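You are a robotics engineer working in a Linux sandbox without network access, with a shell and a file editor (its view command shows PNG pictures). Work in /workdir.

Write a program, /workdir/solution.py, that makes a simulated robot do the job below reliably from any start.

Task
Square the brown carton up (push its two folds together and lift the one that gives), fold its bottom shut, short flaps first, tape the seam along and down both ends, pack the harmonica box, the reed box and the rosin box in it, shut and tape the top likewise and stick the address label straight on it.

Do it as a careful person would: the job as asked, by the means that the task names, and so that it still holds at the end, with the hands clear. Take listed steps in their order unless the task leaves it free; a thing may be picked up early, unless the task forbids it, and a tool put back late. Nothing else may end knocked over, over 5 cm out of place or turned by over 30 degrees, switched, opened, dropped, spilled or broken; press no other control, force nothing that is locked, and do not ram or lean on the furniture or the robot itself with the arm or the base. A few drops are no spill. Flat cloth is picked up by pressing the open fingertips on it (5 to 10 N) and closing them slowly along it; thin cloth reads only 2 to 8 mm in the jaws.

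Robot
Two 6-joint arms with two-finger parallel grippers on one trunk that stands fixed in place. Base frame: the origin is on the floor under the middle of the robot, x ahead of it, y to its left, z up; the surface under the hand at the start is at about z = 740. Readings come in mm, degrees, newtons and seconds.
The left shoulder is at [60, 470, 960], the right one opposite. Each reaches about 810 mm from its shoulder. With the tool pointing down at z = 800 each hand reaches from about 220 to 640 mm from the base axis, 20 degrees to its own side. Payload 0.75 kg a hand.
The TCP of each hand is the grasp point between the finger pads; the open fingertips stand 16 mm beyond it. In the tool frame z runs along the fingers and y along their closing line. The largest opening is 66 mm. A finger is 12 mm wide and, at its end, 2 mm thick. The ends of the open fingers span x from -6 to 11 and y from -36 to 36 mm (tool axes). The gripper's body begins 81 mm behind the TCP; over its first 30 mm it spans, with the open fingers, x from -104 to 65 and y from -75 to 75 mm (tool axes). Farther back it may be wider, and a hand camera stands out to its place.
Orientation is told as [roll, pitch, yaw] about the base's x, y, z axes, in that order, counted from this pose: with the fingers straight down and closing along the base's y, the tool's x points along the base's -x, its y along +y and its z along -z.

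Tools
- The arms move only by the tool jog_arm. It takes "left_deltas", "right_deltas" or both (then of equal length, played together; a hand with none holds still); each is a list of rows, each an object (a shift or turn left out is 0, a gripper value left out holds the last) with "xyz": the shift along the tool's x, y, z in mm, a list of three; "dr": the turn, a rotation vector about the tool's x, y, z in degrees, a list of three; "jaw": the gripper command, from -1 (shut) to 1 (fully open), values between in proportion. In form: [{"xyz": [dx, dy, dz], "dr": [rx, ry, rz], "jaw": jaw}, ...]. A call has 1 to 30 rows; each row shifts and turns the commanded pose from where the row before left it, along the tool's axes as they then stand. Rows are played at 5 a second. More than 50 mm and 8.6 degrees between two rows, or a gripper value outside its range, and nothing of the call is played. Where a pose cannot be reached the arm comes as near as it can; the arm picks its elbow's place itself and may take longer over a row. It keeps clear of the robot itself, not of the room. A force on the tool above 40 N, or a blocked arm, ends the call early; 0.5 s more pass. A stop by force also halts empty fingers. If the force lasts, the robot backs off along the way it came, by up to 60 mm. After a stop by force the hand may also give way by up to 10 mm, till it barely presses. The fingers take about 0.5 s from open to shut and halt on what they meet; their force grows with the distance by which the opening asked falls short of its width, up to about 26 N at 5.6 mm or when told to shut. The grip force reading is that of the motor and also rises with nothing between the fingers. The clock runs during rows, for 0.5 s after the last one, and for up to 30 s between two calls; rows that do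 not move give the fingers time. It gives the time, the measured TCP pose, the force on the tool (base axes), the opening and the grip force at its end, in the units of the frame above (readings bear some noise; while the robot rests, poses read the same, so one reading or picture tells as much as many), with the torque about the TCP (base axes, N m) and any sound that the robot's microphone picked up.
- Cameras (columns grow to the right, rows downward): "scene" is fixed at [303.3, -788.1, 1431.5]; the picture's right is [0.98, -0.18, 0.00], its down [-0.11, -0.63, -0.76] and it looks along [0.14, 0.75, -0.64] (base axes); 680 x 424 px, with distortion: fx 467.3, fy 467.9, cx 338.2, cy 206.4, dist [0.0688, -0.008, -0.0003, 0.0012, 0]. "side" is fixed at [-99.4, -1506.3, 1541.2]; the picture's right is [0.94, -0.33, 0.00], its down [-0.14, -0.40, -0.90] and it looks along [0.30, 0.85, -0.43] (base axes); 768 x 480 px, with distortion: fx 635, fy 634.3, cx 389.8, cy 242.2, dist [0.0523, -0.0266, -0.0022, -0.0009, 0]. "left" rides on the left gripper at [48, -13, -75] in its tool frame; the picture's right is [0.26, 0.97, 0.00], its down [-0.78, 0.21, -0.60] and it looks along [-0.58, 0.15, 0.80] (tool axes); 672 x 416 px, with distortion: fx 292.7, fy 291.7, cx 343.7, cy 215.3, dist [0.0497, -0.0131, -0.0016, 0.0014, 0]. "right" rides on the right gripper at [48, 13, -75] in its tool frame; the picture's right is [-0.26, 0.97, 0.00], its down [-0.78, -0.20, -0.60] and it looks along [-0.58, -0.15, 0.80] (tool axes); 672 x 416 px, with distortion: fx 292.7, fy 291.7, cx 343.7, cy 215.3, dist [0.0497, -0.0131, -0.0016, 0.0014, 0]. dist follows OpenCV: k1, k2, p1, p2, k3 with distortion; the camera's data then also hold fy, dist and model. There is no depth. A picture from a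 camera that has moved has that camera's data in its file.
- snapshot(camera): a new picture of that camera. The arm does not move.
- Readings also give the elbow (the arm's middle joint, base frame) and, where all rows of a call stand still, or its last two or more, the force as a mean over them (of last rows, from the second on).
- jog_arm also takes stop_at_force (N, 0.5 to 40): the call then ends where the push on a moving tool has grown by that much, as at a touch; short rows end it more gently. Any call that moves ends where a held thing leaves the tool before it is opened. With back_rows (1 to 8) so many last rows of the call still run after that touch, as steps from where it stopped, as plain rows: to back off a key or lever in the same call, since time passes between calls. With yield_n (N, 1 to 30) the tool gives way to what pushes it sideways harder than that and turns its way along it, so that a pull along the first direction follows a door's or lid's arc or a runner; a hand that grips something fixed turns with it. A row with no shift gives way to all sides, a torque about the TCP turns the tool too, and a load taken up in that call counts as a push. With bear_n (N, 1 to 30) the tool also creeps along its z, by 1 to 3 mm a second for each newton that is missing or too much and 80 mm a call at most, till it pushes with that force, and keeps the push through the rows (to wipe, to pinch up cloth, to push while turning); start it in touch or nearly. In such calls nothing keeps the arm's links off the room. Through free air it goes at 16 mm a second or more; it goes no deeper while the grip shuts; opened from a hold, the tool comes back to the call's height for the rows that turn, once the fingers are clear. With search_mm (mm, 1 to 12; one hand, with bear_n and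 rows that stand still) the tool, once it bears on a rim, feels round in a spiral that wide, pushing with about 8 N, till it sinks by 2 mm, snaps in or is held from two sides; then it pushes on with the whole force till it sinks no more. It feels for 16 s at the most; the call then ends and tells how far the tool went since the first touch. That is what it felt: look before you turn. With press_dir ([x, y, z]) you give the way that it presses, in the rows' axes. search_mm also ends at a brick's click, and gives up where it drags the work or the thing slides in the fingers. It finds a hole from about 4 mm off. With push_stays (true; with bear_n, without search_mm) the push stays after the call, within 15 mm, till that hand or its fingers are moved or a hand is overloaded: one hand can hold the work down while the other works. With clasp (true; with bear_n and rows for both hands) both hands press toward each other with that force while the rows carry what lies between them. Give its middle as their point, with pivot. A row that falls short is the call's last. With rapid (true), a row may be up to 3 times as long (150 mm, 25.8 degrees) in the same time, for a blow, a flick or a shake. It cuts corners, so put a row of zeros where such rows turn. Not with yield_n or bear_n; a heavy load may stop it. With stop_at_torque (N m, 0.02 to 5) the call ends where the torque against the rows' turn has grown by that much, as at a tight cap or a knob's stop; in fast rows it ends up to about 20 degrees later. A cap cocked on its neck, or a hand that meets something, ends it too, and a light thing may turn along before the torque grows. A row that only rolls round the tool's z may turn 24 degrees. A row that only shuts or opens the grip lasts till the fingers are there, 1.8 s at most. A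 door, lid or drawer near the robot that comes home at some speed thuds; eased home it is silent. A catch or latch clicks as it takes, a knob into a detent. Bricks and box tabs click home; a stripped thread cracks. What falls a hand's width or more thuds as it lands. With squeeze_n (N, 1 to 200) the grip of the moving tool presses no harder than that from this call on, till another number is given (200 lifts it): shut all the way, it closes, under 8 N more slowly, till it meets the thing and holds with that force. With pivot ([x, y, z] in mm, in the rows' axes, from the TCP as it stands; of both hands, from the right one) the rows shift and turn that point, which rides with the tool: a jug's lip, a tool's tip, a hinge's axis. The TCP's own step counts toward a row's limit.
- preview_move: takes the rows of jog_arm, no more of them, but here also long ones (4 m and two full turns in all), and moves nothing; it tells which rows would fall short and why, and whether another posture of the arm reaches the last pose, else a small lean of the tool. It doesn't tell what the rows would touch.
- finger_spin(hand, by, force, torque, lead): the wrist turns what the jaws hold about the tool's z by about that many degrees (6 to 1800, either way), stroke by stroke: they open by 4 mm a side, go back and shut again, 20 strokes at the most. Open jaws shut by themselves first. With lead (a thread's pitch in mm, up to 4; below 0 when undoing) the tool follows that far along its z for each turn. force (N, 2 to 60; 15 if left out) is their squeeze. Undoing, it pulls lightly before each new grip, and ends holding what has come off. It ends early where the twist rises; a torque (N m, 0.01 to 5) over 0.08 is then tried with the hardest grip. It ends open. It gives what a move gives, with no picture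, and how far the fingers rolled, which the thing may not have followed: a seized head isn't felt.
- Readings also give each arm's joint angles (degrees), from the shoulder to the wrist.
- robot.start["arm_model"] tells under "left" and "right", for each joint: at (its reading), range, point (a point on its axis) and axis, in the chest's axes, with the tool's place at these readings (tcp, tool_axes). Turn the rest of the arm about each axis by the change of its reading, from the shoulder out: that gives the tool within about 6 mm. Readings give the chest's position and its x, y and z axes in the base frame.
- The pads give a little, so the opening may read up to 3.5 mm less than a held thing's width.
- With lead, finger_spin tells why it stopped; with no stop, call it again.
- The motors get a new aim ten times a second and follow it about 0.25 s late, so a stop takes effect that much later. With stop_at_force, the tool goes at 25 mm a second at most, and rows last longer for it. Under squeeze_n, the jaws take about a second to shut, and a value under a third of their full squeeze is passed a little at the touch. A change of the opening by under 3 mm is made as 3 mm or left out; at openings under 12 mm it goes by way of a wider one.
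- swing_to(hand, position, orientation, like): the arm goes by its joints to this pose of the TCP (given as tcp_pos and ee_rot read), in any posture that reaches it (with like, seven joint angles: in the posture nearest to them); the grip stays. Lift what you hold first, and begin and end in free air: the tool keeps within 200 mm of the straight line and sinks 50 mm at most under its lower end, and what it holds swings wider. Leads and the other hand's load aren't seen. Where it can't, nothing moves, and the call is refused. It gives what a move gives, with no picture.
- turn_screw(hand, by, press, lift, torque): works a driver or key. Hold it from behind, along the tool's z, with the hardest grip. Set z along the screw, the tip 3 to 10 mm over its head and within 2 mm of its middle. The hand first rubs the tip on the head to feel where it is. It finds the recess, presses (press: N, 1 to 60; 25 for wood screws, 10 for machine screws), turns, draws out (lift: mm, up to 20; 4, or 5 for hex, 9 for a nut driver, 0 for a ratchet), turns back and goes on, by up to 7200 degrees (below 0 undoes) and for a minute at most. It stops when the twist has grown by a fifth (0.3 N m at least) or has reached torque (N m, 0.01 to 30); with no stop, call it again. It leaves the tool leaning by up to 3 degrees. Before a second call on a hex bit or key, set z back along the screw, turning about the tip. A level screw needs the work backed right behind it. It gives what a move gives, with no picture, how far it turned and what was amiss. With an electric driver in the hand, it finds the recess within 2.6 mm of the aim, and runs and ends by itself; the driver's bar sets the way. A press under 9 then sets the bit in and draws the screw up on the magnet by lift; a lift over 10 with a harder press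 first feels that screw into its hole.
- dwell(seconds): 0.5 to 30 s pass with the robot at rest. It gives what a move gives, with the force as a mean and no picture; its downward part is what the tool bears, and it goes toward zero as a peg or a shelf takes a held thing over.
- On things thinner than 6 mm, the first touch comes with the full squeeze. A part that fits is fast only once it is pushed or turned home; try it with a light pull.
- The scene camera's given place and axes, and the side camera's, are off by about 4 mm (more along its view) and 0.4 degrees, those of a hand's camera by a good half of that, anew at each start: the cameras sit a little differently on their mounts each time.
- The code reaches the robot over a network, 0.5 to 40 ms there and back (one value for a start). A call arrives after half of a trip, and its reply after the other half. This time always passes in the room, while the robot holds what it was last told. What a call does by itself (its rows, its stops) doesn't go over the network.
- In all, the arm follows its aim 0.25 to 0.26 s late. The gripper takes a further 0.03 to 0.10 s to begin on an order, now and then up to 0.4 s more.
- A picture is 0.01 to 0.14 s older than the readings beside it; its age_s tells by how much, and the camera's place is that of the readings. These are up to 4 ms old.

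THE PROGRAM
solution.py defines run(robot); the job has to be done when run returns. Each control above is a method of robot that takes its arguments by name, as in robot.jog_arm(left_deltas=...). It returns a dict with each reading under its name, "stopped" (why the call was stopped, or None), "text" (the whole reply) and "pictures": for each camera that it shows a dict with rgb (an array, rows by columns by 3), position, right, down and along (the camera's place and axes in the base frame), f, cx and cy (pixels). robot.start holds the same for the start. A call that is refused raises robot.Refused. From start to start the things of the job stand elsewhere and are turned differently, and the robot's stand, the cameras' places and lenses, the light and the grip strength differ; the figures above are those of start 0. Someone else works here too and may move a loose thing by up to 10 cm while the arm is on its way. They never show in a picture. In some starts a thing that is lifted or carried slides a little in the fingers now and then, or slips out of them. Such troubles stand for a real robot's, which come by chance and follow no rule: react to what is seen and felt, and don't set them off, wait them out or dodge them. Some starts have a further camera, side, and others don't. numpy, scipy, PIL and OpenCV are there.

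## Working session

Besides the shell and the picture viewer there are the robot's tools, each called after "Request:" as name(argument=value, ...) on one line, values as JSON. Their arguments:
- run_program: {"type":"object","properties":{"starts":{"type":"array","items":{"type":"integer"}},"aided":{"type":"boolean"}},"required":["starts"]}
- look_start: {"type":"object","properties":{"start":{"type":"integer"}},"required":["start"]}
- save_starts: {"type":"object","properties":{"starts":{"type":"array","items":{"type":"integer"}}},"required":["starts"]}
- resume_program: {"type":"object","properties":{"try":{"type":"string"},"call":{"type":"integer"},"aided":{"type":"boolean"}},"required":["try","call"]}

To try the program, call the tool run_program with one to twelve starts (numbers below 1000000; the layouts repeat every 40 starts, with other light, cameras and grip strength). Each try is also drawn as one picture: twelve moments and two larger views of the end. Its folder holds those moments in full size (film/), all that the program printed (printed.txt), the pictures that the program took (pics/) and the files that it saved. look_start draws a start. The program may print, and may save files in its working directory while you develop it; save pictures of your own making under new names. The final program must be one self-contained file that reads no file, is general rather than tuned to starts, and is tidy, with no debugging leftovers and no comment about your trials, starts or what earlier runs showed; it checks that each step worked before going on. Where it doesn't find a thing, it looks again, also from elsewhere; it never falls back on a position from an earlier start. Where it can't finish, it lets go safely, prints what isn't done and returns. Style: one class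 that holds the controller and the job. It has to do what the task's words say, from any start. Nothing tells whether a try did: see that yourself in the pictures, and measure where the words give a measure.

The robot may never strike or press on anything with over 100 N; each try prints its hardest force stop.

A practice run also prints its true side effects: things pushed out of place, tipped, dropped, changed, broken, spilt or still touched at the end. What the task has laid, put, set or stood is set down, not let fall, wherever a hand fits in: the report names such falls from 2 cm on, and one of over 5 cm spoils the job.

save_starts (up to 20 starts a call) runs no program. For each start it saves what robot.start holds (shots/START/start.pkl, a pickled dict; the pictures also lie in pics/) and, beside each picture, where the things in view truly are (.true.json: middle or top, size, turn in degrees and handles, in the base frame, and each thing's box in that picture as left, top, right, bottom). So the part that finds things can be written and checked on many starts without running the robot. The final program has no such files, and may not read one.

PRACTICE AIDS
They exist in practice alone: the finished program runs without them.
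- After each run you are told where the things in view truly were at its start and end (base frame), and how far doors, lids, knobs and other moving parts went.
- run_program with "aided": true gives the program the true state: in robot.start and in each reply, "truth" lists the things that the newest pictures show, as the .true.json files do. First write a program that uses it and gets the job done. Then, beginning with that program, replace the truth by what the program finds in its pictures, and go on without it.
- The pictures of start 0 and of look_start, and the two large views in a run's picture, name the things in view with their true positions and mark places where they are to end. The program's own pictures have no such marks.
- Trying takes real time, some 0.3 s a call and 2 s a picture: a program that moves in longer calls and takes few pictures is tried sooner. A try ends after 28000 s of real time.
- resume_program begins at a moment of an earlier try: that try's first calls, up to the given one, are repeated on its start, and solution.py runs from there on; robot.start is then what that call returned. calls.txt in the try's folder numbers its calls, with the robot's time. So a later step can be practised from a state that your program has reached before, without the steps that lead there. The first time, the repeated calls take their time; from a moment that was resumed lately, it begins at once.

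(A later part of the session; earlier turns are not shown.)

Request:
run_program(starts=[39,0,2,11,8,12,16,14,20,1], aided=true)

```text
start 39: the program ran to its end; ended at 737 s after 430 calls; force stops 0; side effects: none; picture: runs/068_start39/film.png
truly, at the start (base frame, mm): brown carton middle [455.0, -216.0, 742.0], turned -172.0 degrees; harmonica box middle [336.0, 187.0, 755.0], turned -108.0 degrees; brown carton inside top [449.0, -172.0, 828.0], turned -172.0 degrees; reed box middle [233.0, 4.0, 753.0], turned 94.0 degrees; rosin box middle [426.0, 149.0, 754.0], turned -77.0 degrees; address label middle [470.0, 20.0, 815.0], turned -90.0 degrees; brown carton back bottom flap middle [274.0, -147.0, 752.0], turned to 0.0 degrees (shut 90.0, open 0.0); brown carton back wall middle [287.0, -240.0, 752.0], turned to 178.0 degrees (shut 90.0, open 0.0); label feeder middle [496.0, 20.0, 777.0], turned -90.0 degrees; brown carton back top flap middle [300.0, -333.0, 752.0], turned to 0.0 degrees (shut 90.0, open 0.0); brown carton right top flap middle [265.0, -334.0, 745.0], turned to -0.0 degrees (shut 90.0, open 0.0); brown carton front bottom flap middle [442.0, -123.0, 742.0], turned to 0.0 degrees (shut 90.0, open 0.0); brown carton left bottom flap middle [478.0, -122.0, 749.0], turned to 0.0 degrees (shut 90.0, open 0.0); brown carton left wall middle [490.0, -211.0, 749.0], turned to 2.0 degrees (shut 90.0, open 0.0); brown carton front top flap middle [468.0, -309.0, 742.0], turned to 0.0 degrees (shut 90.0, open 0.0); brown carton left top flap middle [503.0, -300.0, 749.0], turned to 0.0 degrees (shut 90.0, open 0.0)
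truly, at the end (base frame, mm): brown carton middle [531.0, -205.0, 746.0], turned -153.0 degrees; harmonica box middle [388.0, 299.0, 755.0], turned 180.0 degrees; brown carton inside top [508.0, -166.0, 833.0], turned -153.0 degrees; reed box middle [268.0, 299.0, 753.0], turned 0.0 degrees; rosin box middle [503.0, 276.0, 754.0], turned 1.0 degrees; address label middle [470.0, 20.0, 815.0], turned -90.0 degrees; blue tape gun middle [364.0, -636.0, 769.0], turned 10.0 degrees; brown carton right top flap middle [388.0, -378.0, 742.0], turned to -0.5 degrees (shut 90.0, open 0.0); brown carton back top flap middle [421.0, -365.0, 750.0], turned to 0.9 degrees (shut 90.0, open 0.0); brown carton right wall middle [348.0, -297.0, 742.0], turned to 2.0 degrees (shut 90.0, open 0.0); brown carton back wall middle [379.0, -282.0, 750.0], turned to 178.0 degrees (shut 90.0, open 0.0); brown carton right bottom flap middle [307.0, -217.0, 742.0], turned to 0.2 degrees (shut 90.0, open 0.0); brown carton back bottom flap middle [337.0, -198.0, 750.0], turned to 0.0 degrees (shut 90.0, open 0.0)
truly, parts that move: brown carton back bottom flap turns from 90 (shut) to 0 (open) degrees: 0 at the start, 0 to 0 on the way, 0 at the end; brown carton back wall turns from 90 (shut) to 0 (open) degrees: 178 at the start, 178 to 178 on the way, 178 at the end; brown carton back top flap turns from 90 (shut) to 0 (open) degrees: 0 at the start, 0 to 0.9 on the way, 0.9 at the end; brown carton right top flap turns from 90 (shut) to 0 (open) degrees: -0 at the start, -0.5 to -0 on the way, -0.5 at the end; brown carton front bottom flap turns from 90 (shut) to 0 (open) degrees: 0 at the start, 0 to 0.1 on the way, 0.1 at the end; brown carton left bottom flap turns from 90 (shut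) to 0 (open) degrees: 0 at the start, 0 to 0 on the way, 0 at the end; brown carton left wall turns from 90 (shut) to 0 (open) degrees: 2 at the start, 2 to 2 on the way, 2 at the end; brown carton front top flap turns from 90 (shut) to 0 (open) degrees: 0 at the start, 0 to 1.8 on the way, 1.8 at the end
Couldn't slide the flat carton clear: the carton isn't found.
Couldn't recover: the carton isn't found.
Couldn't recover: the carton isn't found.
Couldn't recover: the carton isn't found.
Couldn't recover: the carton isn't found.
Couldn't recover: the carton isn't found.
Couldn't recover: the carton isn't found.
Couldn't recover: the carton isn't found.
Couldn't recover: the carton isn't found.
Couldn't recover: the carton isn't found.
Couldn't recover: the carton isn't found.
Couldn't recover: the carton isn't found.
Couldn't recover: the carton isn't found.
Giving up, as it didn't manage to recover. Not done: square the carton, fold the short bottom flaps, tape the bottom, turn the carton over, pack the reed box, pack the harmonica box, pack the rosin box, fold the short top flaps, tape the top, lay the label on, press the label down.

start 0: the program ran to its end; ended at 1752 s after 969 calls; force stops 0; side effects: none; picture: runs/068_start0/film.png
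truly, at the start (base frame, mm): brown carton middle [359.0, -225.0, 742.0], turned -4.0 degrees; harmonica box middle [417.0, 184.0, 755.0], turned -66.0 degrees; brown carton inside top [356.0, -270.0, 828.0], turned -4.0 degrees; reed box middle [359.0, 9.0, 753.0], turned 139.0 degrees; rosin box middle [317.0, 203.0, 754.0], turned 127.0 degrees; address label middle [549.0, 38.0, 815.0], turned -92.0 degrees; brown carton back bottom flap middle [523.0, -329.0, 752.0], turned to 0.0 degrees (shut 90.0, open 0.0); brown carton right bottom flap middle [558.0, -327.0, 745.0], turned to -0.0 degrees (shut 90.0, open 0.0); brown carton front bottom flap middle [353.0, -319.0, 742.0], turned to 0.0 degrees (shut 90.0, open 0.0); brown carton back wall middle [529.0, -235.0, 752.0], turned to 178.0 degrees (shut 90.0, open 0.0); brown carton left bottom flap middle [319.0, -313.0, 749.0], turned to 0.0 degrees (shut 90.0, open 0.0); brown carton left wall middle [324.0, -223.0, 749.0], turned to 2.0 degrees (shut 90.0, open 0.0); label feeder middle [575.0, 37.0, 777.0], turned -92.0 degrees; brown carton left top flap middle [330.0, -133.0, 749.0], turned to 0.0 degrees (shut 90.0, open 0.0); brown carton front top flap middle [365.0, -131.0, 742.0], turned to 0.0 degrees (shut 90.0, open 0.0); brown carton back top flap middle [534.0, -142.0, 752.0], turned to 0.0 degrees (shut 90.0, open 0.0)
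truly, at the end (base frame, mm): brown carton middle [447.0, -77.0, 792.0], turned -42.0 degrees; address label middle [421.0, -102.0, 845.0], turned -125.0 degrees; blue tape gun middle [421.0, -586.0, 769.0], turned 23.0 degrees; brown carton right top flap middle [447.0, -196.0, 839.0], turned to 90.6 degrees (shut 90.0, open 0.0); brown carton back top flap middle [362.0, -176.0, 843.0], turned to 90.2 degrees (shut 90.0, open 0.0); brown carton back wall middle [332.0, -208.0, 792.0], turned to 91.3 degrees (shut 90.0, open 0.0); brown carton right wall middle [480.0, -225.0, 792.0], turned to 88.7 degrees (shut 90.0, open 0.0); brown carton front top flap middle [418.0, -109.0, 843.0], turned to 90.3 degrees (shut 90.0, open 0.0)
truly, parts that move: brown carton back bottom flap turns from 90 (shut) to 0 (open) degrees: 0 at the start, -3.5 to 90.3 on the way, 90 at the end; brown carton right bottom flap turns from 90 (shut) to 0 (open) degrees: -0 at the start, -0 to 149.1 on the way, 89.7 at the end; brown carton front bottom flap turns from 90 (shut) to 0 (open) degrees: 0 at the start, 0 to 90.3 on the way, 90 at the end; brown carton back wall turns from 90 (shut) to 0 (open) degrees: 178 at the start, 45 to 178 on the way, 91.3 at the end; brown carton left bottom flap turns from 90 (shut) to 0 (open) degrees: 0 at the start, 0 to 149.4 on the way, 89.7 at the end; brown carton left wall turns from 90 (shut) to 0 (open) degrees: 2 at the start, 2 to 135 on the way, 88.7 at the end; brown carton left top flap turns from 90 (shut) to 0 (open) degrees: 0 at the start, -0.2 to 150.3 on the way, 91.5 at the end; brown carton front top flap turns from 90 (shut) to 0 (open) degrees: 0 at the start, -1.8 to 90.3 on the way, 90.3 at the end

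start 2: the program ran to its end; ended at 1603 s after 861 calls; force stops 0; side effects: none; picture: runs/068_start2/film.png
truly, at the start (base frame, mm): brown carton middle [329.0, -125.0, 742.0], turned -63.0 degrees; harmonica box middle [266.0, 123.0, 755.0], turned 100.0 degrees; brown carton inside top [289.0, -145.0, 828.0], turned -63.0 degrees; reed box middle [372.0, 89.0, 753.0], turned -172.0 degrees; rosin box middle [415.0, 247.0, 754.0], turned 38.0 degrees; address label middle [583.0, 7.0, 815.0], turned -87.0 degrees; brown carton left wall middle [313.0, -93.0, 749.0], turned to 2.0 degrees (shut 90.0, open 0.0); brown carton left bottom flap middle [233.0, -134.0, 749.0], turned to 0.0 degrees (shut 90.0, open 0.0); brown carton front bottom flap middle [245.0, -167.0, 742.0], turned to 0.0 degrees (shut 90.0, open 0.0); brown carton left top flap middle [394.0, -53.0, 749.0], turned to 0.0 degrees (shut 90.0, open 0.0); brown carton front top flap middle [413.0, -82.0, 742.0], turned to 0.0 degrees (shut 90.0, open 0.0); brown carton back wall middle [406.0, -276.0, 752.0], turned to 178.0 degrees (shut 90.0, open 0.0); brown carton back bottom flap middle [322.0, -319.0, 752.0], turned to 0.0 degrees (shut 90.0, open 0.0); brown carton back top flap middle [489.0, -234.0, 752.0], turned to 0.0 degrees (shut 90.0, open 0.0); brown carton right wall middle [421.0, -308.0, 745.0], turned to 2.0 degrees (shut 90.0, open 0.0); brown carton right bottom flap middle [341.0, -348.0, 745.0], turned to -0.0 degrees (shut 90.0, open 0.0)
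truly, at the end (base frame, mm): address label middle [388.0, -128.0, 845.0], turned -128.0 degrees; brown carton right top flap middle [425.0, -211.0, 839.0], turned to 90.0 degrees (shut 90.0, open 0.0); brown carton back top flap middle [338.0, -193.0, 843.0], turned to 90.2 degrees (shut 90.0, open 0.0); blue tape gun middle [523.0, -533.0, 769.0], turned 22.0 degrees; brown carton back wall middle [310.0, -226.0, 792.0], turned to 90.7 degrees (shut 90.0, open 0.0); brown carton right wall middle [458.0, -239.0, 792.0], turned to 89.3 degrees (shut 90.0, open 0.0); brown carton front top flap middle [394.0, -126.0, 843.0], turned to 90.3 degrees (shut 90.0, open 0.0); brown carton left top flap middle [306.0, -108.0, 839.0], turned to 90.3 degrees (shut 90.0, open 0.0)
truly, parts that move: brown carton left wall turns from 90 (shut) to 0 (open) degrees: 2 at the start, 2 to 135 on the way, 89.3 at the end; brown carton left bottom flap turns from 90 (shut) to 0 (open) degrees: 0 at the start, 0 to 148.5 on the way, 89.7 at the end; brown carton front bottom flap turns from 90 (shut) to 0 (open) degrees: 0 at the start, 0 to 90.3 on the way, 90 at the end; brown carton left top flap turns from 90 (shut) to 0 (open) degrees: 0 at the start, 0 to 150.7 on the way, 90.3 at the end; brown carton front top flap turns from 90 (shut) to 0 (open) degrees: 0 at the start, -1.2 to 90.3 on the way, 90.3 at the end; brown carton back wall turns from 90 (shut) to 0 (open) degrees: 178 at the start, 45 to 178 on the way, 90.7 at the end; brown carton back bottom flap turns from 90 (shut) to 0 (open) degrees: 0 at the start, -3.7 to 90.3 on the way, 90 at the end; brown carton back top flap turns from 90 (shut) to 0 (open) degrees: 0 at the start, -0.4 to 90.3 on the way, 90.2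 at the end

start 11: the program ran to its end; ended at 1552 s after 827 calls; force stops 0; side effects: none; picture: runs/068_start11/film.png
truly, at the start (base frame, mm): brown carton middle [352.0, -204.0, 742.0], turned -68.0 degrees; harmonica box middle [310.0, 237.0, 755.0], turned 143.0 degrees; brown carton inside top [311.0, -221.0, 828.0], turned -68.0 degrees; reed box middle [352.0, 98.0, 753.0], turned -104.0 degrees; rosin box middle [500.0, 210.0, 754.0], turned 110.0 degrees; address label middle [594.0, -19.0, 815.0], turned -91.0 degrees; brown carton back wall middle [417.0, -361.0, 752.0], turned to 178.0 degrees (shut 90.0, open 0.0); brown carton back top flap middle [504.0, -326.0, 752.0], turned to 0.0 degrees (shut 90.0, open 0.0); brown carton left wall middle [339.0, -172.0, 749.0], turned to 2.0 degrees (shut 90.0, open 0.0); brown carton front top flap middle [439.0, -168.0, 742.0], turned to 0.0 degrees (shut 90.0, open 0.0); brown carton left top flap middle [422.0, -137.0, 749.0], turned to 0.0 degrees (shut 90.0, open 0.0); brown carton right wall middle [430.0, -394.0, 745.0], turned to 2.0 degrees (shut 90.0, open 0.0); brown carton back bottom flap middle [330.0, -397.0, 752.0], turned to 0.0 degrees (shut 90.0, open 0.0); brown carton right top flap middle [513.0, -360.0, 745.0], turned to -0.0 degrees (shut 90.0, open 0.0); brown carton front bottom flap middle [265.0, -240.0, 742.0], turned to 0.0 degrees (shut 90.0, open 0.0); brown carton left bottom flap middle [256.0, -206.0, 749.0], turned to 0.0 degrees (shut 90.0, open 0.0)
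truly, at the end (base frame, mm): brown carton middle [421.0, -94.0, 792.0], turned -43.0 degrees; address label middle [385.0, -127.0, 845.0], turned -131.0 degrees; brown carton right top flap middle [419.0, -211.0, 837.0], turned to 92.3 degrees (shut 90.0, open 0.0); brown carton back top flap middle [331.0, -189.0, 843.0], turned to 90.2 degrees (shut 90.0, open 0.0); brown carton right wall middle [451.0, -240.0, 792.0], turned to 90.5 degrees (shut 90.0, open 0.0); brown carton back wall middle [302.0, -221.0, 792.0], turned to 89.5 degrees (shut 90.0, open 0.0); blue tape gun middle [547.0, -602.0, 769.0], turned 9.0 degrees; brown carton front top flap middle [391.0, -126.0, 843.0], turned to 90.3 degrees (shut 90.0, open 0.0); brown carton left top flap middle [303.0, -105.0, 839.0], turned to 90.0 degrees (shut 90.0, open 0.0); brown carton back bottom flap middle [331.0, -189.0, 742.0], turned to 90.0 degrees (shut 90.0, open 0.0)
truly, parts that move: brown carton back wall turns from 90 (shut) to 0 (open) degrees: 178 at the start, 45 to 178 on the way, 89.5 at the end; brown carton back top flap turns from 90 (shut) to 0 (open) degrees: 0 at the start, -0.8 to 90.3 on the way, 90.2 at the end; brown carton left wall turns from 90 (shut) to 0 (open) degrees: 2 at the start, 2 to 135 on the way, 90.5 at the end; brown carton front top flap turns from 90 (shut) to 0 (open) degrees: 0 at the start, -1 to 90.3 on the way, 90.3 at the end; brown carton left top flap turns from 90 (shut) to 0 (open) degrees: 0 at the start, 0 to 135.6 on the way, 90 at the end; brown carton right wall turns from 90 (shut) to 0 (open) degrees: 2 at the start, 2 to 135 on the way, 90.5 at the end; brown carton back bottom flap turns from 90 (shut) to 0 (open) degrees: 0 at the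 start, -3.3 to 90.3 on the way, 90 at the end; brown carton right top flap turns from 90 (shut) to 0 (open) degrees: -0 at the start, -0 to 152.7 on the way, 92.3 at the end

start 8: the program ran to its end; ended at 1505 s after 817 calls; force stops 0; side effects: none; picture: runs/068_start8/film.png
truly, at the start (base frame, mm): brown carton middle [529.0, -181.0, 742.0], turned -104.0 degrees; harmonica box middle [382.0, 89.0, 755.0], turned -93.0 degrees; brown carton inside top [486.0, -170.0, 828.0], turned -104.0 degrees; reed box middle [339.0, -137.0, 753.0], turned 75.0 degrees; rosin box middle [575.0, 171.0, 754.0], turned 115.0 degrees; address label middle [572.0, 48.0, 815.0], turned -106.0 degrees; brown carton back wall middle [489.0, -346.0, 752.0], turned to 178.0 degrees (shut 90.0, open 0.0); brown carton right wall middle [480.0, -380.0, 745.0], turned to 2.0 degrees (shut 90.0, open 0.0); brown carton back bottom flap middle [398.0, -323.0, 752.0], turned to 0.0 degrees (shut 90.0, open 0.0); brown carton back top flap middle [580.0, -368.0, 752.0], turned to 0.0 degrees (shut 90.0, open 0.0); brown carton right bottom flap middle [393.0, -359.0, 745.0], turned to -0.0 degrees (shut 90.0, open 0.0); brown carton right top flap middle [568.0, -401.0, 745.0], turned to -0.0 degrees (shut 90.0, open 0.0); brown carton front bottom flap middle [438.0, -158.0, 742.0], turned to 0.0 degrees (shut 90.0, open 0.0); brown carton left wall middle [537.0, -147.0, 749.0], turned to 2.0 degrees (shut 90.0, open 0.0); brown carton front top flap middle [620.0, -203.0, 742.0], turned to 0.0 degrees (shut 90.0, open 0.0); brown carton left bottom flap middle [450.0, -125.0, 749.0], turned to 0.0 degrees (shut 90.0, open 0.0)
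truly, at the end (base frame, mm): brown carton middle [489.0, -69.0, 792.0], turned -46.0 degrees; address label middle [392.0, -151.0, 845.0], turned -136.0 degrees; brown carton back top flap middle [393.0, -158.0, 843.0], turned to 90.2 degrees (shut 90.0, open 0.0); brown carton right top flap middle [480.0, -184.0, 839.0], turned to 90.0 degrees (shut 90.0, open 0.0); brown carton back wall middle [362.0, -188.0, 792.0], turned to 89.2 degrees (shut 90.0, open 0.0); brown carton right wall middle [510.0, -216.0, 792.0], turned to 90.8 degrees (shut 90.0, open 0.0)
truly, parts that move: brown carton back wall turns from 90 (shut) to 0 (open) degrees: 178 at the start, 45 to 178 on the way, 89.2 at the end; brown carton right wall turns from 90 (shut) to 0 (open) degrees: 2 at the start, 2 to 135 on the way, 90.8 at the end; brown carton back bottom flap turns from 90 (shut) to 0 (open) degrees: 0 at the start, -3.9 to 90.3 on the way, 90 at the end; brown carton back top flap turns from 90 (shut) to 0 (open) degrees: 0 at the start, 0 to 90.3 on the way, 90.2 at the end; brown carton right bottom flap turns from 90 (shut) to 0 (open) degrees: -0 at the start, -0 to 151.9 on the way, 89.7 at the end; brown carton right top flap turns from 90 (shut) to 0 (open) degrees: -0 at the start, -0.1 to 148.5 on the way, 90 at the end; brown carton front bottom flap turns from 90 (shut) to 0 (open) degrees: 0 at the start, -0.1 to 90.4 on the way, 90 at the end; brown carton left wall turns from 90 (shut) to 0 (open) degrees: 2 at the start, 2 to 135 on the way, 90.8 at the end
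Couldn't put the reed box aside: the reed box has moved.

start 12: the program ran to its end; ended at 821 s after 436 calls; force stops 0; side effects: none; picture: runs/068_start12/film.png
truly, at the start (base frame, mm): brown carton middle [490.0, -165.0, 742.0], turned -90.0 degrees; harmonica box middle [390.0, 198.0, 755.0], turned 37.0 degrees; brown carton inside top [445.0, -165.0, 828.0], turned -90.0 degrees; reed box middle [483.0, 76.0, 753.0], turned 9.0 degrees; rosin box middle [496.0, 236.0, 754.0], turned 71.0 degrees; address label middle [620.0, 70.0, 815.0], turned -90.0 degrees; brown carton left bottom flap middle [400.0, -130.0, 749.0], turned to 0.0 degrees (shut 90.0, open 0.0); brown carton front bottom flap middle [396.0, -165.0, 742.0], turned to 0.0 degrees (shut 90.0, open 0.0); brown carton left wall middle [490.0, -130.0, 749.0], turned to 2.0 degrees (shut 90.0, open 0.0); brown carton back bottom flap middle [396.0, -335.0, 752.0], turned to 0.0 degrees (shut 90.0, open 0.0); brown carton right bottom flap middle [400.0, -370.0, 745.0], turned to -0.0 degrees (shut 90.0, open 0.0); brown carton back wall middle [490.0, -335.0, 752.0], turned to 178.0 degrees (shut 90.0, open 0.0); brown carton left top flap middle [580.0, -130.0, 749.0], turned to 0.0 degrees (shut 90.0, open 0.0); brown carton front top flap middle [584.0, -165.0, 742.0], turned to 0.0 degrees (shut 90.0, open 0.0); label feeder middle [646.0, 70.0, 777.0], turned -90.0 degrees; brown carton right wall middle [490.0, -370.0, 745.0], turned to 2.0 degrees (shut 90.0, open 0.0)
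truly, at the end (base frame, mm): brown carton middle [361.0, -189.0, 876.0], turned -44.0 degrees; harmonica box middle [485.0, 340.0, 755.0], turned -1.0 degrees; brown carton inside top [421.0, -126.0, 921.0], turned -44.0 degrees; reed box middle [359.0, 340.0, 753.0], turned -180.0 degrees; rosin box middle [538.0, 248.0, 754.0], turned -180.0 degrees; address label middle [620.0, 70.0, 815.0], turned -90.0 degrees; brown carton front bottom flap middle [391.0, -157.0, 927.0], turned to 90.2 degrees (shut 90.0, open 0.0); brown carton right bottom flap middle [479.0, -181.0, 922.0], turned to 91.8 degrees (shut 90.0, open 0.0); brown carton right wall middle [510.0, -211.0, 876.0], turned to 89.2 degrees (shut 90.0, open 0.0); blue tape gun middle [529.0, -582.0, 769.0], turned 11.0 degrees; brown carton front top flap middle [362.0, -187.0, 783.0], turned to 2.0 degrees (shut 90.0, open 0.0); brown carton back bottom flap middle [453.0, -96.0, 927.0], turned to 90.4 degrees (shut 90.0, open 0.0); brown carton right top flap middle [510.0, -211.0, 787.0], turned to 0.0 degrees (shut 90.0, open 0.0); brown carton left bottom flap middle [365.0, -73.0, 922.0], turned to 91.1 degrees (shut 90.0, open 0.0)
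truly, parts that move: brown carton left bottom flap turns from 90 (shut) to 0 (open) degrees: 0 at the start, 0 to 150.6 on the way, 91.1 at the end; brown carton front bottom flap turns from 90 (shut) to 0 (open) degrees: 0 at the start, 0 to 90.3 on the way, 90.2 at the end; brown carton left wall turns from 90 (shut) to 0 (open) degrees: 2 at the start, 2 to 135 on the way, 89.2 at the end; brown carton back bottom flap turns from 90 (shut) to 0 (open) degrees: 0 at the start, -4 to 90.4 on the way, 90.4 at the end; brown carton right bottom flap turns from 90 (shut) to 0 (open) degrees: -0 at the start, -0 to 150.9 on the way, 91.8 at the end; brown carton back wall turns from 90 (shut) to 0 (open) degrees: 178 at the start, 45 to 178 on the way, 90.8 at the end; brown carton left top flap turns from 90 (shut) to 0 (open) degrees: 0 at the start, 0 to 0 on the way, -0 at the end; brown carton front top flap turns from 90 (shut) to 0 (open) degrees: 0 at the start, -1 to 3 on the way, 2 at the end
Couldn't turn the carton over: there is no room or reach for the next move.
Couldn't turn the carton over: there is no room or reach for the next move.
Couldn't turn the carton over: there is no room or reach for the next move.
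Couldn't turn the carton over: there is no room or reach for the next move.
Giving up, as it didn't manage to turn the carton over. Not done: turn the carton over, pack the reed box, pack the harmonica box, pack the rosin box, fold the short top flaps, tape the top, lay the label on, press the label down.

start 16: the program ran to its end; ended at 2061 s after 1108 calls; force stops 0; side effects: none; picture: runs/068_start16/film.png
truly, at the start (base frame, mm): brown carton middle [443.0, -233.0, 742.0], turned -91.0 degrees; harmonica box middle [403.0, 53.0, 755.0], turned -132.0 degrees; brown carton inside top [398.0, -232.0, 828.0], turned -91.0 degrees; reed box middle [507.0, -40.0, 753.0], turned -87.0 degrees; rosin box middle [458.0, 254.0, 754.0], turned -41.0 degrees; address label middle [623.0, 144.0, 815.0], turned -108.0 degrees; brown carton left bottom flap middle [354.0, -196.0, 749.0], turned to 0.0 degrees (shut 90.0, open 0.0); brown carton front bottom flap middle [349.0, -231.0, 742.0], turned to 0.0 degrees (shut 90.0, open 0.0); brown carton left wall middle [444.0, -198.0, 749.0], turned to 2.0 degrees (shut 90.0, open 0.0); brown carton left top flap middle [534.0, -200.0, 749.0], turned to 0.0 degrees (shut 90.0, open 0.0); brown carton back bottom flap middle [346.0, -401.0, 752.0], turned to 0.0 degrees (shut 90.0, open 0.0); brown carton front top flap middle [537.0, -235.0, 742.0], turned to 0.0 degrees (shut 90.0, open 0.0); brown carton back wall middle [439.0, -403.0, 752.0], turned to 178.0 degrees (shut 90.0, open 0.0); brown carton right bottom flap middle [349.0, -436.0, 745.0], turned to -0.0 degrees (shut 90.0, open 0.0); brown carton right wall middle [439.0, -438.0, 745.0], turned to 2.0 degrees (shut 90.0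, open 0.0); brown carton back top flap middle [533.0, -405.0, 752.0], turned to 0.0 degrees (shut 90.0, open 0.0)
truly, at the end (base frame, mm): brown carton middle [485.0, -63.0, 792.0], turned -44.0 degrees; address label middle [623.0, 144.0, 815.0], turned -108.0 degrees; brown carton back top flap middle [396.0, -159.0, 843.0], turned to 90.2 degrees (shut 90.0, open 0.0); brown carton right top flap middle [481.0, -181.0, 839.0], turned to 90.0 degrees (shut 90.0, open 0.0); brown carton back wall middle [366.0, -190.0, 792.0], turned to 91.0 degrees (shut 90.0, open 0.0); blue tape gun middle [566.0, -618.0, 769.0], turned 8.0 degrees; brown carton right wall middle [513.0, -211.0, 792.0], turned to 89.0 degrees (shut 90.0, open 0.0)
truly, parts that move: brown carton left bottom flap turns from 90 (shut) to 0 (open) degrees: 0 at the start, 0 to 151.6 on the way, 89.7 at the end; brown carton front bottom flap turns from 90 (shut) to 0 (open) degrees: 0 at the start, -0.4 to 90.3 on the way, 90 at the end; brown carton left wall turns from 90 (shut) to 0 (open) degrees: 2 at the start, 2 to 135 on the way, 89 at the end; brown carton left top flap turns from 90 (shut) to 0 (open) degrees: 0 at the start, 0 to 148.9 on the way, 90 at the end; brown carton back bottom flap turns from 90 (shut) to 0 (open) degrees: 0 at the start, -3.2 to 90.3 on the way, 90 at the end; brown carton front top flap turns from 90 (shut) to 0 (open) degrees: 0 at the start, -1.1 to 90.3 on the way, 90.3 at the end; brown carton back wall turns from 90 (shut) to 0 (open) degrees: 178 at the start, 45 to 178 on the way, 91 at the end; brown carton right bottom flap turns from 90 (shut) to 0 (open) degrees: -0 at the start, -0 to 149.5 on the way, 89.7 at the end
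Couldn't put the harmonica box aside: a move was stopped: stopped in row 8 (left hand): the held thing left the tool; the commanded pose is now the measured one.
Couldn't tape the bottom: the tape is missing at the right end.
Couldn't tape the top: the tape is missing at the right end.
Couldn't tape the top: the tape is missing at the right end.
Couldn't tape the top: the tape is missing at the right end.
Couldn't tape the top: the tape is missing at the right end.
Giving up, as it didn't manage to tape the top. Not done: tape the top, lay the label on, press the label down.

start 14: the program ran to its end; ended at 1076 s after 516 calls; force stops 1, the hardest at 45 N; side effects: none; picture: runs/068_start14/film.png
truly, at the start (base frame, mm): brown carton middle [300.0, -222.0, 742.0], turned -86.0 degrees; harmonica box middle [241.0, 19.0, 755.0], turned -108.0 degrees; brown carton inside top [256.0, -225.0, 828.0], turned -86.0 degrees; reed box middle [401.0, -13.0, 753.0], turned 57.0 degrees; rosin box middle [348.0, 146.0, 754.0], turned 59.0 degrees; address label middle [581.0, -91.0, 815.0], turned -68.0 degrees; brown carton left top flap middle [387.0, -181.0, 749.0], turned to 0.0 degrees (shut 90.0, open 0.0); brown carton left wall middle [298.0, -187.0, 749.0], turned to 2.0 degrees (shut 90.0, open 0.0); brown carton back top flap middle [406.0, -385.0, 752.0], turned to 0.0 degrees (shut 90.0, open 0.0); brown carton back wall middle [312.0, -391.0, 752.0], turned to 178.0 degrees (shut 90.0, open 0.0); brown carton front top flap middle [394.0, -215.0, 742.0], turned to 0.0 degrees (shut 90.0, open 0.0); brown carton right top flap middle [404.0, -420.0, 745.0], turned to -0.0 degrees (shut 90.0, open 0.0); label feeder middle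 [605.0, -81.0, 777.0], turned -68.0 degrees; brown carton right wall middle [314.0, -427.0, 745.0], turned to 2.0 degrees (shut 90.0, open 0.0); brown carton left bottom flap middle [208.0, -193.0, 749.0], turned to 0.0 degrees (shut 90.0, open 0.0); brown carton back bottom flap middle [218.0, -398.0, 752.0], turned to 0.0 degrees (shut 90.0, open 0.0)
truly, at the end (base frame, mm): brown carton middle [299.0, -74.0, 835.0], turned 4.0 degrees; harmonica box middle [413.0, 309.0, 755.0], turned -179.0 degrees; reed box middle [288.0, 310.0, 753.0], turned 0.0 degrees; rosin box middle [520.0, 283.0, 754.0], turned -179.0 degrees; address label middle [590.0, -94.0, 814.0], turned -63.0 degrees; blue tape gun middle [422.0, -596.0, 769.0], turned 9.0 degrees; brown carton front top flap middle [306.0, -167.0, 836.0], turned to -0.9 degrees (shut 90.0, open 0.0); brown carton right top flap middle [500.0, -149.0, 858.0], turned to -0.0 degrees (shut 90.0, open 0.0)
truly, parts that move: brown carton left top flap turns from 90 (shut) to 0 (open) degrees: 0 at the start, 0 to 0.5 on the way, 0.5 at the end; brown carton left wall turns from 90 (shut) to 0 (open) degrees: 2 at the start, 2 to 135 on the way, 37.4 at the end; brown carton back top flap turns from 90 (shut) to 0 (open) degrees: 0 at the start, -0.7 to 1.3 on the way, 0.1 at the end; brown carton back wall turns from 90 (shut) to 0 (open) degrees: 178 at the start, 45 to 178 on the way, 142.6 at the end; brown carton front top flap turns from 90 (shut) to 0 (open) degrees: 0 at the start, -1.6 to 1.8 on the way, -0.9 at the end; brown carton right top flap turns from 90 (shut) to 0 (open) degrees: -0 at the start, -0 to -0 on the way, -0 at the end; brown carton right wall turns from 90 (shut) to 0 (open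) degrees: 2 at the start, 2 to 135 on the way, 37.4 at the end; brown carton left bottom flap turns from 90 (shut) to 0 (open) degrees: 0 at the start, 0 to 3.7 on the way, 1.4 at the end
Couldn't fold the short bottom flaps: a move was stopped: stopped in row 5 (right hand): the force on the tool passed its limit at 45 N (the readings are from after the stop); the commanded pose is now the measured one.
Couldn't recover: the carton isn't found.
Couldn't recover: the carton isn't found.
Couldn't recover: the carton isn't found.
Couldn't recover: the carton isn't found.
Couldn't recover: the carton isn't found.
Couldn't recover: the carton isn't found.
Couldn't recover: the carton isn't found.
Couldn't recover: the carton isn't found.
Couldn't recover: the carton isn't found.
Couldn't recover: the carton isn't found.
Couldn't recover: the carton isn't found.
Couldn't recover: the carton isn't found.
Giving up, as it didn't manage to recover. Not done: fold the short bottom flaps, tape the bottom, turn the carton over, pack the reed box, pack the harmonica box, pack the rosin box, fold the short top flaps, tape the top, lay the label on, press the label down.

start 20: the program ran to its end; ended at 986 s after 571 calls; force stops 0; side effects: none; picture: runs/068_start20/film.png
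truly, at the start (base frame, mm): brown carton middle [394.0, -150.0, 742.0], turned -72.0 degrees; harmonica box middle [299.0, 81.0, 755.0], turned -7.0 degrees; brown carton inside top [352.0, -163.0, 828.0], turned -72.0 degrees; reed box middle [608.0, -93.0, 753.0], turned 114.0 degrees; rosin box middle [458.0, 267.0, 754.0], turned 168.0 degrees; address label middle [458.0, 72.0, 815.0], turned -76.0 degrees; label feeder middle [483.0, 79.0, 777.0], turned -76.0 degrees; brown carton left bottom flap middle [298.0, -144.0, 749.0], turned to 0.0 degrees (shut 90.0, open 0.0); brown carton front bottom flap middle [305.0, -178.0, 742.0], turned to 0.0 degrees (shut 90.0, open 0.0); brown carton left wall middle [384.0, -117.0, 749.0], turned to 2.0 degrees (shut 90.0, open 0.0); brown carton left top flap middle [470.0, -89.0, 749.0], turned to 0.0 degrees (shut 90.0, open 0.0); brown carton front top flap middle [484.0, -122.0, 742.0], turned to 0.0 degrees (shut 90.0, open 0.0); brown carton back bottom flap middle [356.0, -340.0, 752.0], turned to 0.0 degrees (shut 90.0, open 0.0); brown carton back wall middle [446.0, -312.0, 752.0], turned to 178.0 degrees (shut 90.0, open 0.0); brown carton right bottom flap middle [371.0, -373.0, 745.0], turned to -0.0 degrees (shut 90.0, open 0.0)
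truly, at the end (base frame, mm): brown carton middle [319.0, -197.0, 876.0], turned -45.0 degrees; harmonica box middle [288.0, 291.0, 755.0], turned 1.0 degrees; brown carton inside top [381.0, -136.0, 921.0], turned -45.0 degrees; reed box middle [608.0, -93.0, 753.0], turned 114.0 degrees; address label middle [458.0, 72.0, 815.0], turned -76.0 degrees; brown carton front bottom flap middle [344.0, -173.0, 953.0], turned to 53.4 degrees (shut 90.0, open 0.0); brown carton right bottom flap middle [438.0, -193.0, 923.0], turned to 90.2 degrees (shut 90.0, open 0.0); brown carton right wall middle [468.0, -224.0, 876.0], turned to 88.8 degrees (shut 90.0, open 0.0); brown carton back bottom flap middle [420.0, -102.0, 953.0], turned to 53.4 degrees (shut 90.0, open 0.0); brown carton right top flap middle [468.0, -225.0, 787.0], turned to -1.2 degrees (shut 90.0, open 0.0); brown carton front top flap middle [320.0, -196.0, 783.0], turned to 1.5 degrees (shut 90.0, open 0.0); brown carton left bottom flap middle [326.0, -82.0, 924.0], turned to 88.4 degrees (shut 90.0, open 0.0)
truly, parts that move: brown carton left bottom flap turns from 90 (shut) to 0 (open) degrees: 0 at the start, 0 to 146.2 on the way, 88.4 at the end; brown carton front bottom flap turns from 90 (shut) to 0 (open) degrees: 0 at the start, 0 to 90.3 on the way, 53.4 at the end; brown carton left wall turns from 90 (shut) to 0 (open) degrees: 2 at the start, 2 to 135 on the way, 88.8 at the end; brown carton left top flap turns from 90 (shut) to 0 (open) degrees: 0 at the start, 0 to 0 on the way, 0 at the end; brown carton front top flap turns from 90 (shut) to 0 (open) degrees: 0 at the start, -1.3 to 3 on the way, 1.5 at the end; brown carton back bottom flap turns from 90 (shut) to 0 (open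) degrees: 0 at the start, -4.4 to 90.3 on the way, 53.4 at the end; brown carton back wall turns from 90 (shut) to 0 (open) degrees: 178 at the start, 45 to 178 on the way, 91.2 at the end; brown carton right bottom flap turns from 90 (shut) to 0 (open) degrees: -0 at the start, -0 to 148.7 on the way, 90.2 at the end
Couldn't tape the bottom: a move was stopped: stopped in row 10 (right hand): the held thing left the tool; the commanded pose is now the measured one.
Couldn't recover: the gun isn't found.
Couldn't recover: the gun isn't found.
Couldn't recover: the gun isn't found.
Couldn't recover: the gun isn't found.
Couldn't recover: the gun isn't found.
Couldn't recover: the gun isn't found.
Couldn't recover: the gun isn't found.
Couldn't recover: the gun isn't found.
Couldn't recover: the gun isn't found.
Couldn't recover: the gun isn't found.
Couldn't recover: the gun isn't found.
Couldn't recover: the gun isn't found.
Giving up, as it didn't manage to recover. Not done: tape the bottom, turn the carton over, pack the reed box, pack the harmonica box, pack the rosin box, fold the short top flaps, tape the top, lay the label on, press the label down.

start 1: the program ran to its end; ended at 1498 s after 764 calls; force stops 0; side effects: none; picture: runs/068_start1/film.png
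truly, at the start (base frame, mm): brown carton middle [390.0, -165.0, 742.0], turned -90.0 degrees; harmonica box middle [274.0, 33.0, 755.0], turned 102.0 degrees; brown carton inside top [345.0, -165.0, 828.0], turned -90.0 degrees; reed box middle [369.0, 109.0, 753.0], turned -75.0 degrees; rosin box middle [513.0, 178.0, 754.0], turned 156.0 degrees; address label middle [520.0, 70.0, 815.0], turned -90.0 degrees; brown carton back wall middle [390.0, -335.0, 752.0], turned to 178.0 degrees (shut 90.0, open 0.0); brown carton back top flap middle [484.0, -335.0, 752.0], turned to 0.0 degrees (shut 90.0, open 0.0); brown carton front top flap middle [484.0, -165.0, 742.0], turned to 0.0 degrees (shut 90.0, open 0.0); brown carton left wall middle [390.0, -130.0, 749.0], turned to 2.0 degrees (shut 90.0, open 0.0); brown carton left top flap middle [480.0, -130.0, 749.0], turned to 0.0 degrees (shut 90.0, open 0.0); brown carton back bottom flap middle [296.0, -335.0, 752.0], turned to 0.0 degrees (shut 90.0, open 0.0); brown carton front bottom flap middle [296.0, -165.0, 742.0], turned to 0.0 degrees (shut 90.0, open 0.0); brown carton left bottom flap middle [300.0, -130.0, 749.0], turned to 0.0 degrees (shut 90.0, open 0.0); label feeder middle [546.0, 70.0, 777.0], turned -90.0 degrees; blue tape gun middle [414.0, -586.0, 769.0], turned 10.0 degrees
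truly, at the end (base frame, mm): brown carton middle [442.0, -77.0, 792.0], turned -43.0 degrees; address label middle [403.0, -111.0, 845.0], turned -131.0 degrees; blue tape gun middle [418.0, -591.0, 769.0], turned 9.0 degrees; brown carton right top flap middle [441.0, -195.0, 839.0], turned to 90.1 degrees (shut 90.0, open 0.0); brown carton back top flap middle [355.0, -174.0, 843.0], turned to 90.2 degrees (shut 90.0, open 0.0); brown carton back wall middle [325.0, -206.0, 792.0], turned to 90.5 degrees (shut 90.0, open 0.0); brown carton right wall middle [473.0, -224.0, 792.0], turned to 89.5 degrees (shut 90.0, open 0.0); brown carton front top flap middle [413.0, -109.0, 843.0], turned to 90.3 degrees (shut 90.0, open 0.0)
truly, parts that move: brown carton back wall turns from 90 (shut) to 0 (open) degrees: 178 at the start, 45 to 178 on the way, 90.5 at the end; brown carton back top flap turns from 90 (shut) to 0 (open) degrees: 0 at the start, -0.2 to 90.3 on the way, 90.2 at the end; brown carton front top flap turns from 90 (shut) to 0 (open) degrees: 0 at the start, -0.9 to 90.3 on the way, 90.3 at the end; brown carton left wall turns from 90 (shut) to 0 (open) degrees: 2 at the start, 2 to 135 on the way, 89.5 at the end; brown carton left top flap turns from 90 (shut) to 0 (open) degrees: 0 at the start, 0 to 148.4 on the way, 90.1 at the end; brown carton back bottom flap turns from 90 (shut) to 0 (open) degrees: 0 at the start, -4.6 to 90.4 on the way, 90.1 at the end; brown carton front bottom flap turns from 90 (shut) to 0 (open) degrees: 0 at the start, 0 to 90.3 on the way, 90 at the end; brown carton left bottom flap turns from 90 (shut) to 0 (open) degrees: 0 at the start, 0 to 143.2 on the way, 89.7 at the end
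```

```bash
cd /workdir
for s in 0 2 11 8 1 12 16; do echo "## $s"; grep -h "pitches\|NO RIP\|^on #\|roller\|tape right\|SOUND.*snap" runs/068_start$s/log.txt | sed -e 's/^on #[0-9]* L.*R p\[[^]]*\]/on/' -e 's/heard.*//' -e 's/F\[.*\] g/g/' | tr -s ' ' | tr '\n' '|' | sed 's/| pitches/\n pitches/g' | cut -c1-250; echo; done
```

```text
## 0
 pitches 128 14|on e[ 6 -14 -4] g22.1| roller [131.7 0.2 3.4] | roller [ 8.5 -0.2 11.8] | roller [-131.7 1.4 -44.3] | SOUND #540 | tape right [73.4 74. ] [42.2 43.3]| tape right [71.8 72.2] [49.6 50.4]
 pitches 124 22|on e[ 5 -16 -4] g22.1| roller [132.2 -2.9 0.8] | roller [ 9.1 -0.9 12.2] | SOUND #851 | roller [-128.5 -0.1 -45.2] | SOUND #854 | tape right [72.1 73.7] [42.3 43. ]| tape right [67.7 68.3] [49.9 50.8]|

## 2
 pitches 128 14|on e[ 3 -8 4] g22.1| roller [124.5 1.3 11.7] | roller [ 7.9 -1.8 12.6] | roller [-131.4 0.5 -40.5] | SOUND #416 | tape right [72.2 72.7] [42.2 43.2]| tape right [67.1 67.9] [49.1 50.5]
 pitches 128 22|on e[ 4 -8 4] g22.1| roller [124.8 3.1 10.8] | roller [ 6.1 -1.7 12.4] | SOUND #720 | roller [-128.2 -4.9 -45. ] | SOUND #723 | tape right [71.3 72.6] [42.8 43.8]| tape right [63. 63.5] [49.1 50.2]|

## 11
 pitches 128 14|on e[ 2 -10 3] g22.1| roller [125.7 -0.5 10.7] | roller [10.4 -0.6 12.8] | roller [-129.9 2.1 -39.5] | SOUND #379 | tape right [74.5 75.3] [43.2 44.6]| tape right [70.7 72. ] [53.4 54.3]
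 pitches 128 22|on e[ 6 -15 -3] g22.1| roller [132. -0.5 2.4] | roller [12. -0.9 13.3] | SOUND #687 | roller [-121.7 1.8 -42.7] | SOUND #690 | tape right [74.2 75.4] [43.3 43.9]| tape right [66.1 67.1] [52.5 53.2]|

## 8
 pitches 128 14|on e[-1 1 8] g22.1| roller [113.2 6. 15.9] | roller [ 6.4 1. 12.5] | roller [-131.1 -0.6 -45.2] | SOUND #396 | tape right [73. 73.3] [42.2 43.7]| tape right [68.7 70. ] [50.4 51.8]
 pitches 128 22| SOUND #687 |on e[ 8 -14 -5] g22.4| roller [130.6 1.8 1.1] | roller [ 5.2 -0.7 10.5] | SOUND #700 | roller [-125.9 -3.4 -48.2] | SOUND #703 | tape right [72. 72.9] [42. 42.8]| tape right [63.3 64.1] [49.3 49.8]|

## 1
 pitches 128 14|on e[ 5 -12 1] g21.8| roller [129. 1.9 8.8] | roller [ 7.5 -1.4 12.3] | roller [-130.1 -3. -45.3] | SOUND #337 | tape right [73.8 74.5] [42.8 43.9]| tape right [70.7 71.5] [52.6 53.2]
 pitches 128 22|on e[ 7 -14 3] g21.8| roller [131.6 2.7 7.9] | roller [ 2.7 1. 13.9] | SOUND #646 | roller [-132. -3.8 -45.7] | SOUND #649 | tape right [72.8 73.9] [42.8 43.6]| tape right [64.4 64.8] [50.9 52.6]|

## 12
 pitches 128 14|on e[ 0 -4 9] g22.0| roller [117.9 3.6 16. ] | roller [ 6.5 -2. 11.6] | roller [-136.7 -0.9 -44.7] | SOUND #359 | tape right [74.1 74.7] [40.7 41.3]| tape right [68.2 68.8] [48.8 49.6]|

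## 16
 pitches 128 14|on e[ 2 -8 6] g22.5| roller [122.5 3.1 13.7] | SOUND #386 | roller [ 6. -0. 12.] | roller [-126.2 1.2 -43.7] | SOUND #399 | tape right [71.4 72.5] [41. 42.2]| tape right [49.7 50.3] [50. 50.8]
 pitches 128 18|on e[ 5 -13 2] g22.5| roller [128.6 2.8 9.1] | roller [10.2 -1.3 12.1] | roller [-127.5 2.6 -43.8] | SOUND #491 | tape right [72.1 72.8] [41.5 42.6]| tape right [68.9 69.6] [50.3 51.7]
 pitches 124 22|on e[ 5 -12 -6] g22.9| roller [125.5 0.6 1.2] | SOUND #783 | roller [ 5.3 0.8 12.9] | SOUND #793 | roller [-127. -1.3 -47.4] | SOUND #796 | tape right [72. 73.] [41.5 42.2]| tape right [48.9 49.6] [49.3 50.4]
 pitches 124 22|on e[ 8 -12 -6] g22.9| roller [127.3 3.5 0.7] | SOUND #875 | roller [ 7.1 1.1 12.8] | SOUND #885 | roller [-125.3 -4.9 -47.2] | SOUND #888 | tape right [72.1 73.2] [41.6 42.4]| tape right [49. 49.6] [49.5 50.3]
 pitches 124 22| SOUND #964 |on e[ 6 -13 -6] g22.7| roller [127.5 1.6 1. ] | SOUND #966 | roller [ 8.5 1.5 12.9] | SOUND #976 | roller [-124.9 -1.2 -45.9] | SOUND #979 | tape right [72. 73.2] [41.7 42.4]| tape right [48.9 49.6] [49.5 50.6]
 pitches 124 22|on e[ 5 -12 -2] g22.7| roller [127.2 1.9 4.5] | SOUND #1058 | roller [ 8.5 -1.8 12.6] | SOUND #1068 | roller [-124.2 -3.7 -46.9] | SOUND #1071 | tape right [73.5 74.5] [42.4 43.3]| tape right [50.8 51. ] [51.1 51.8]|
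```

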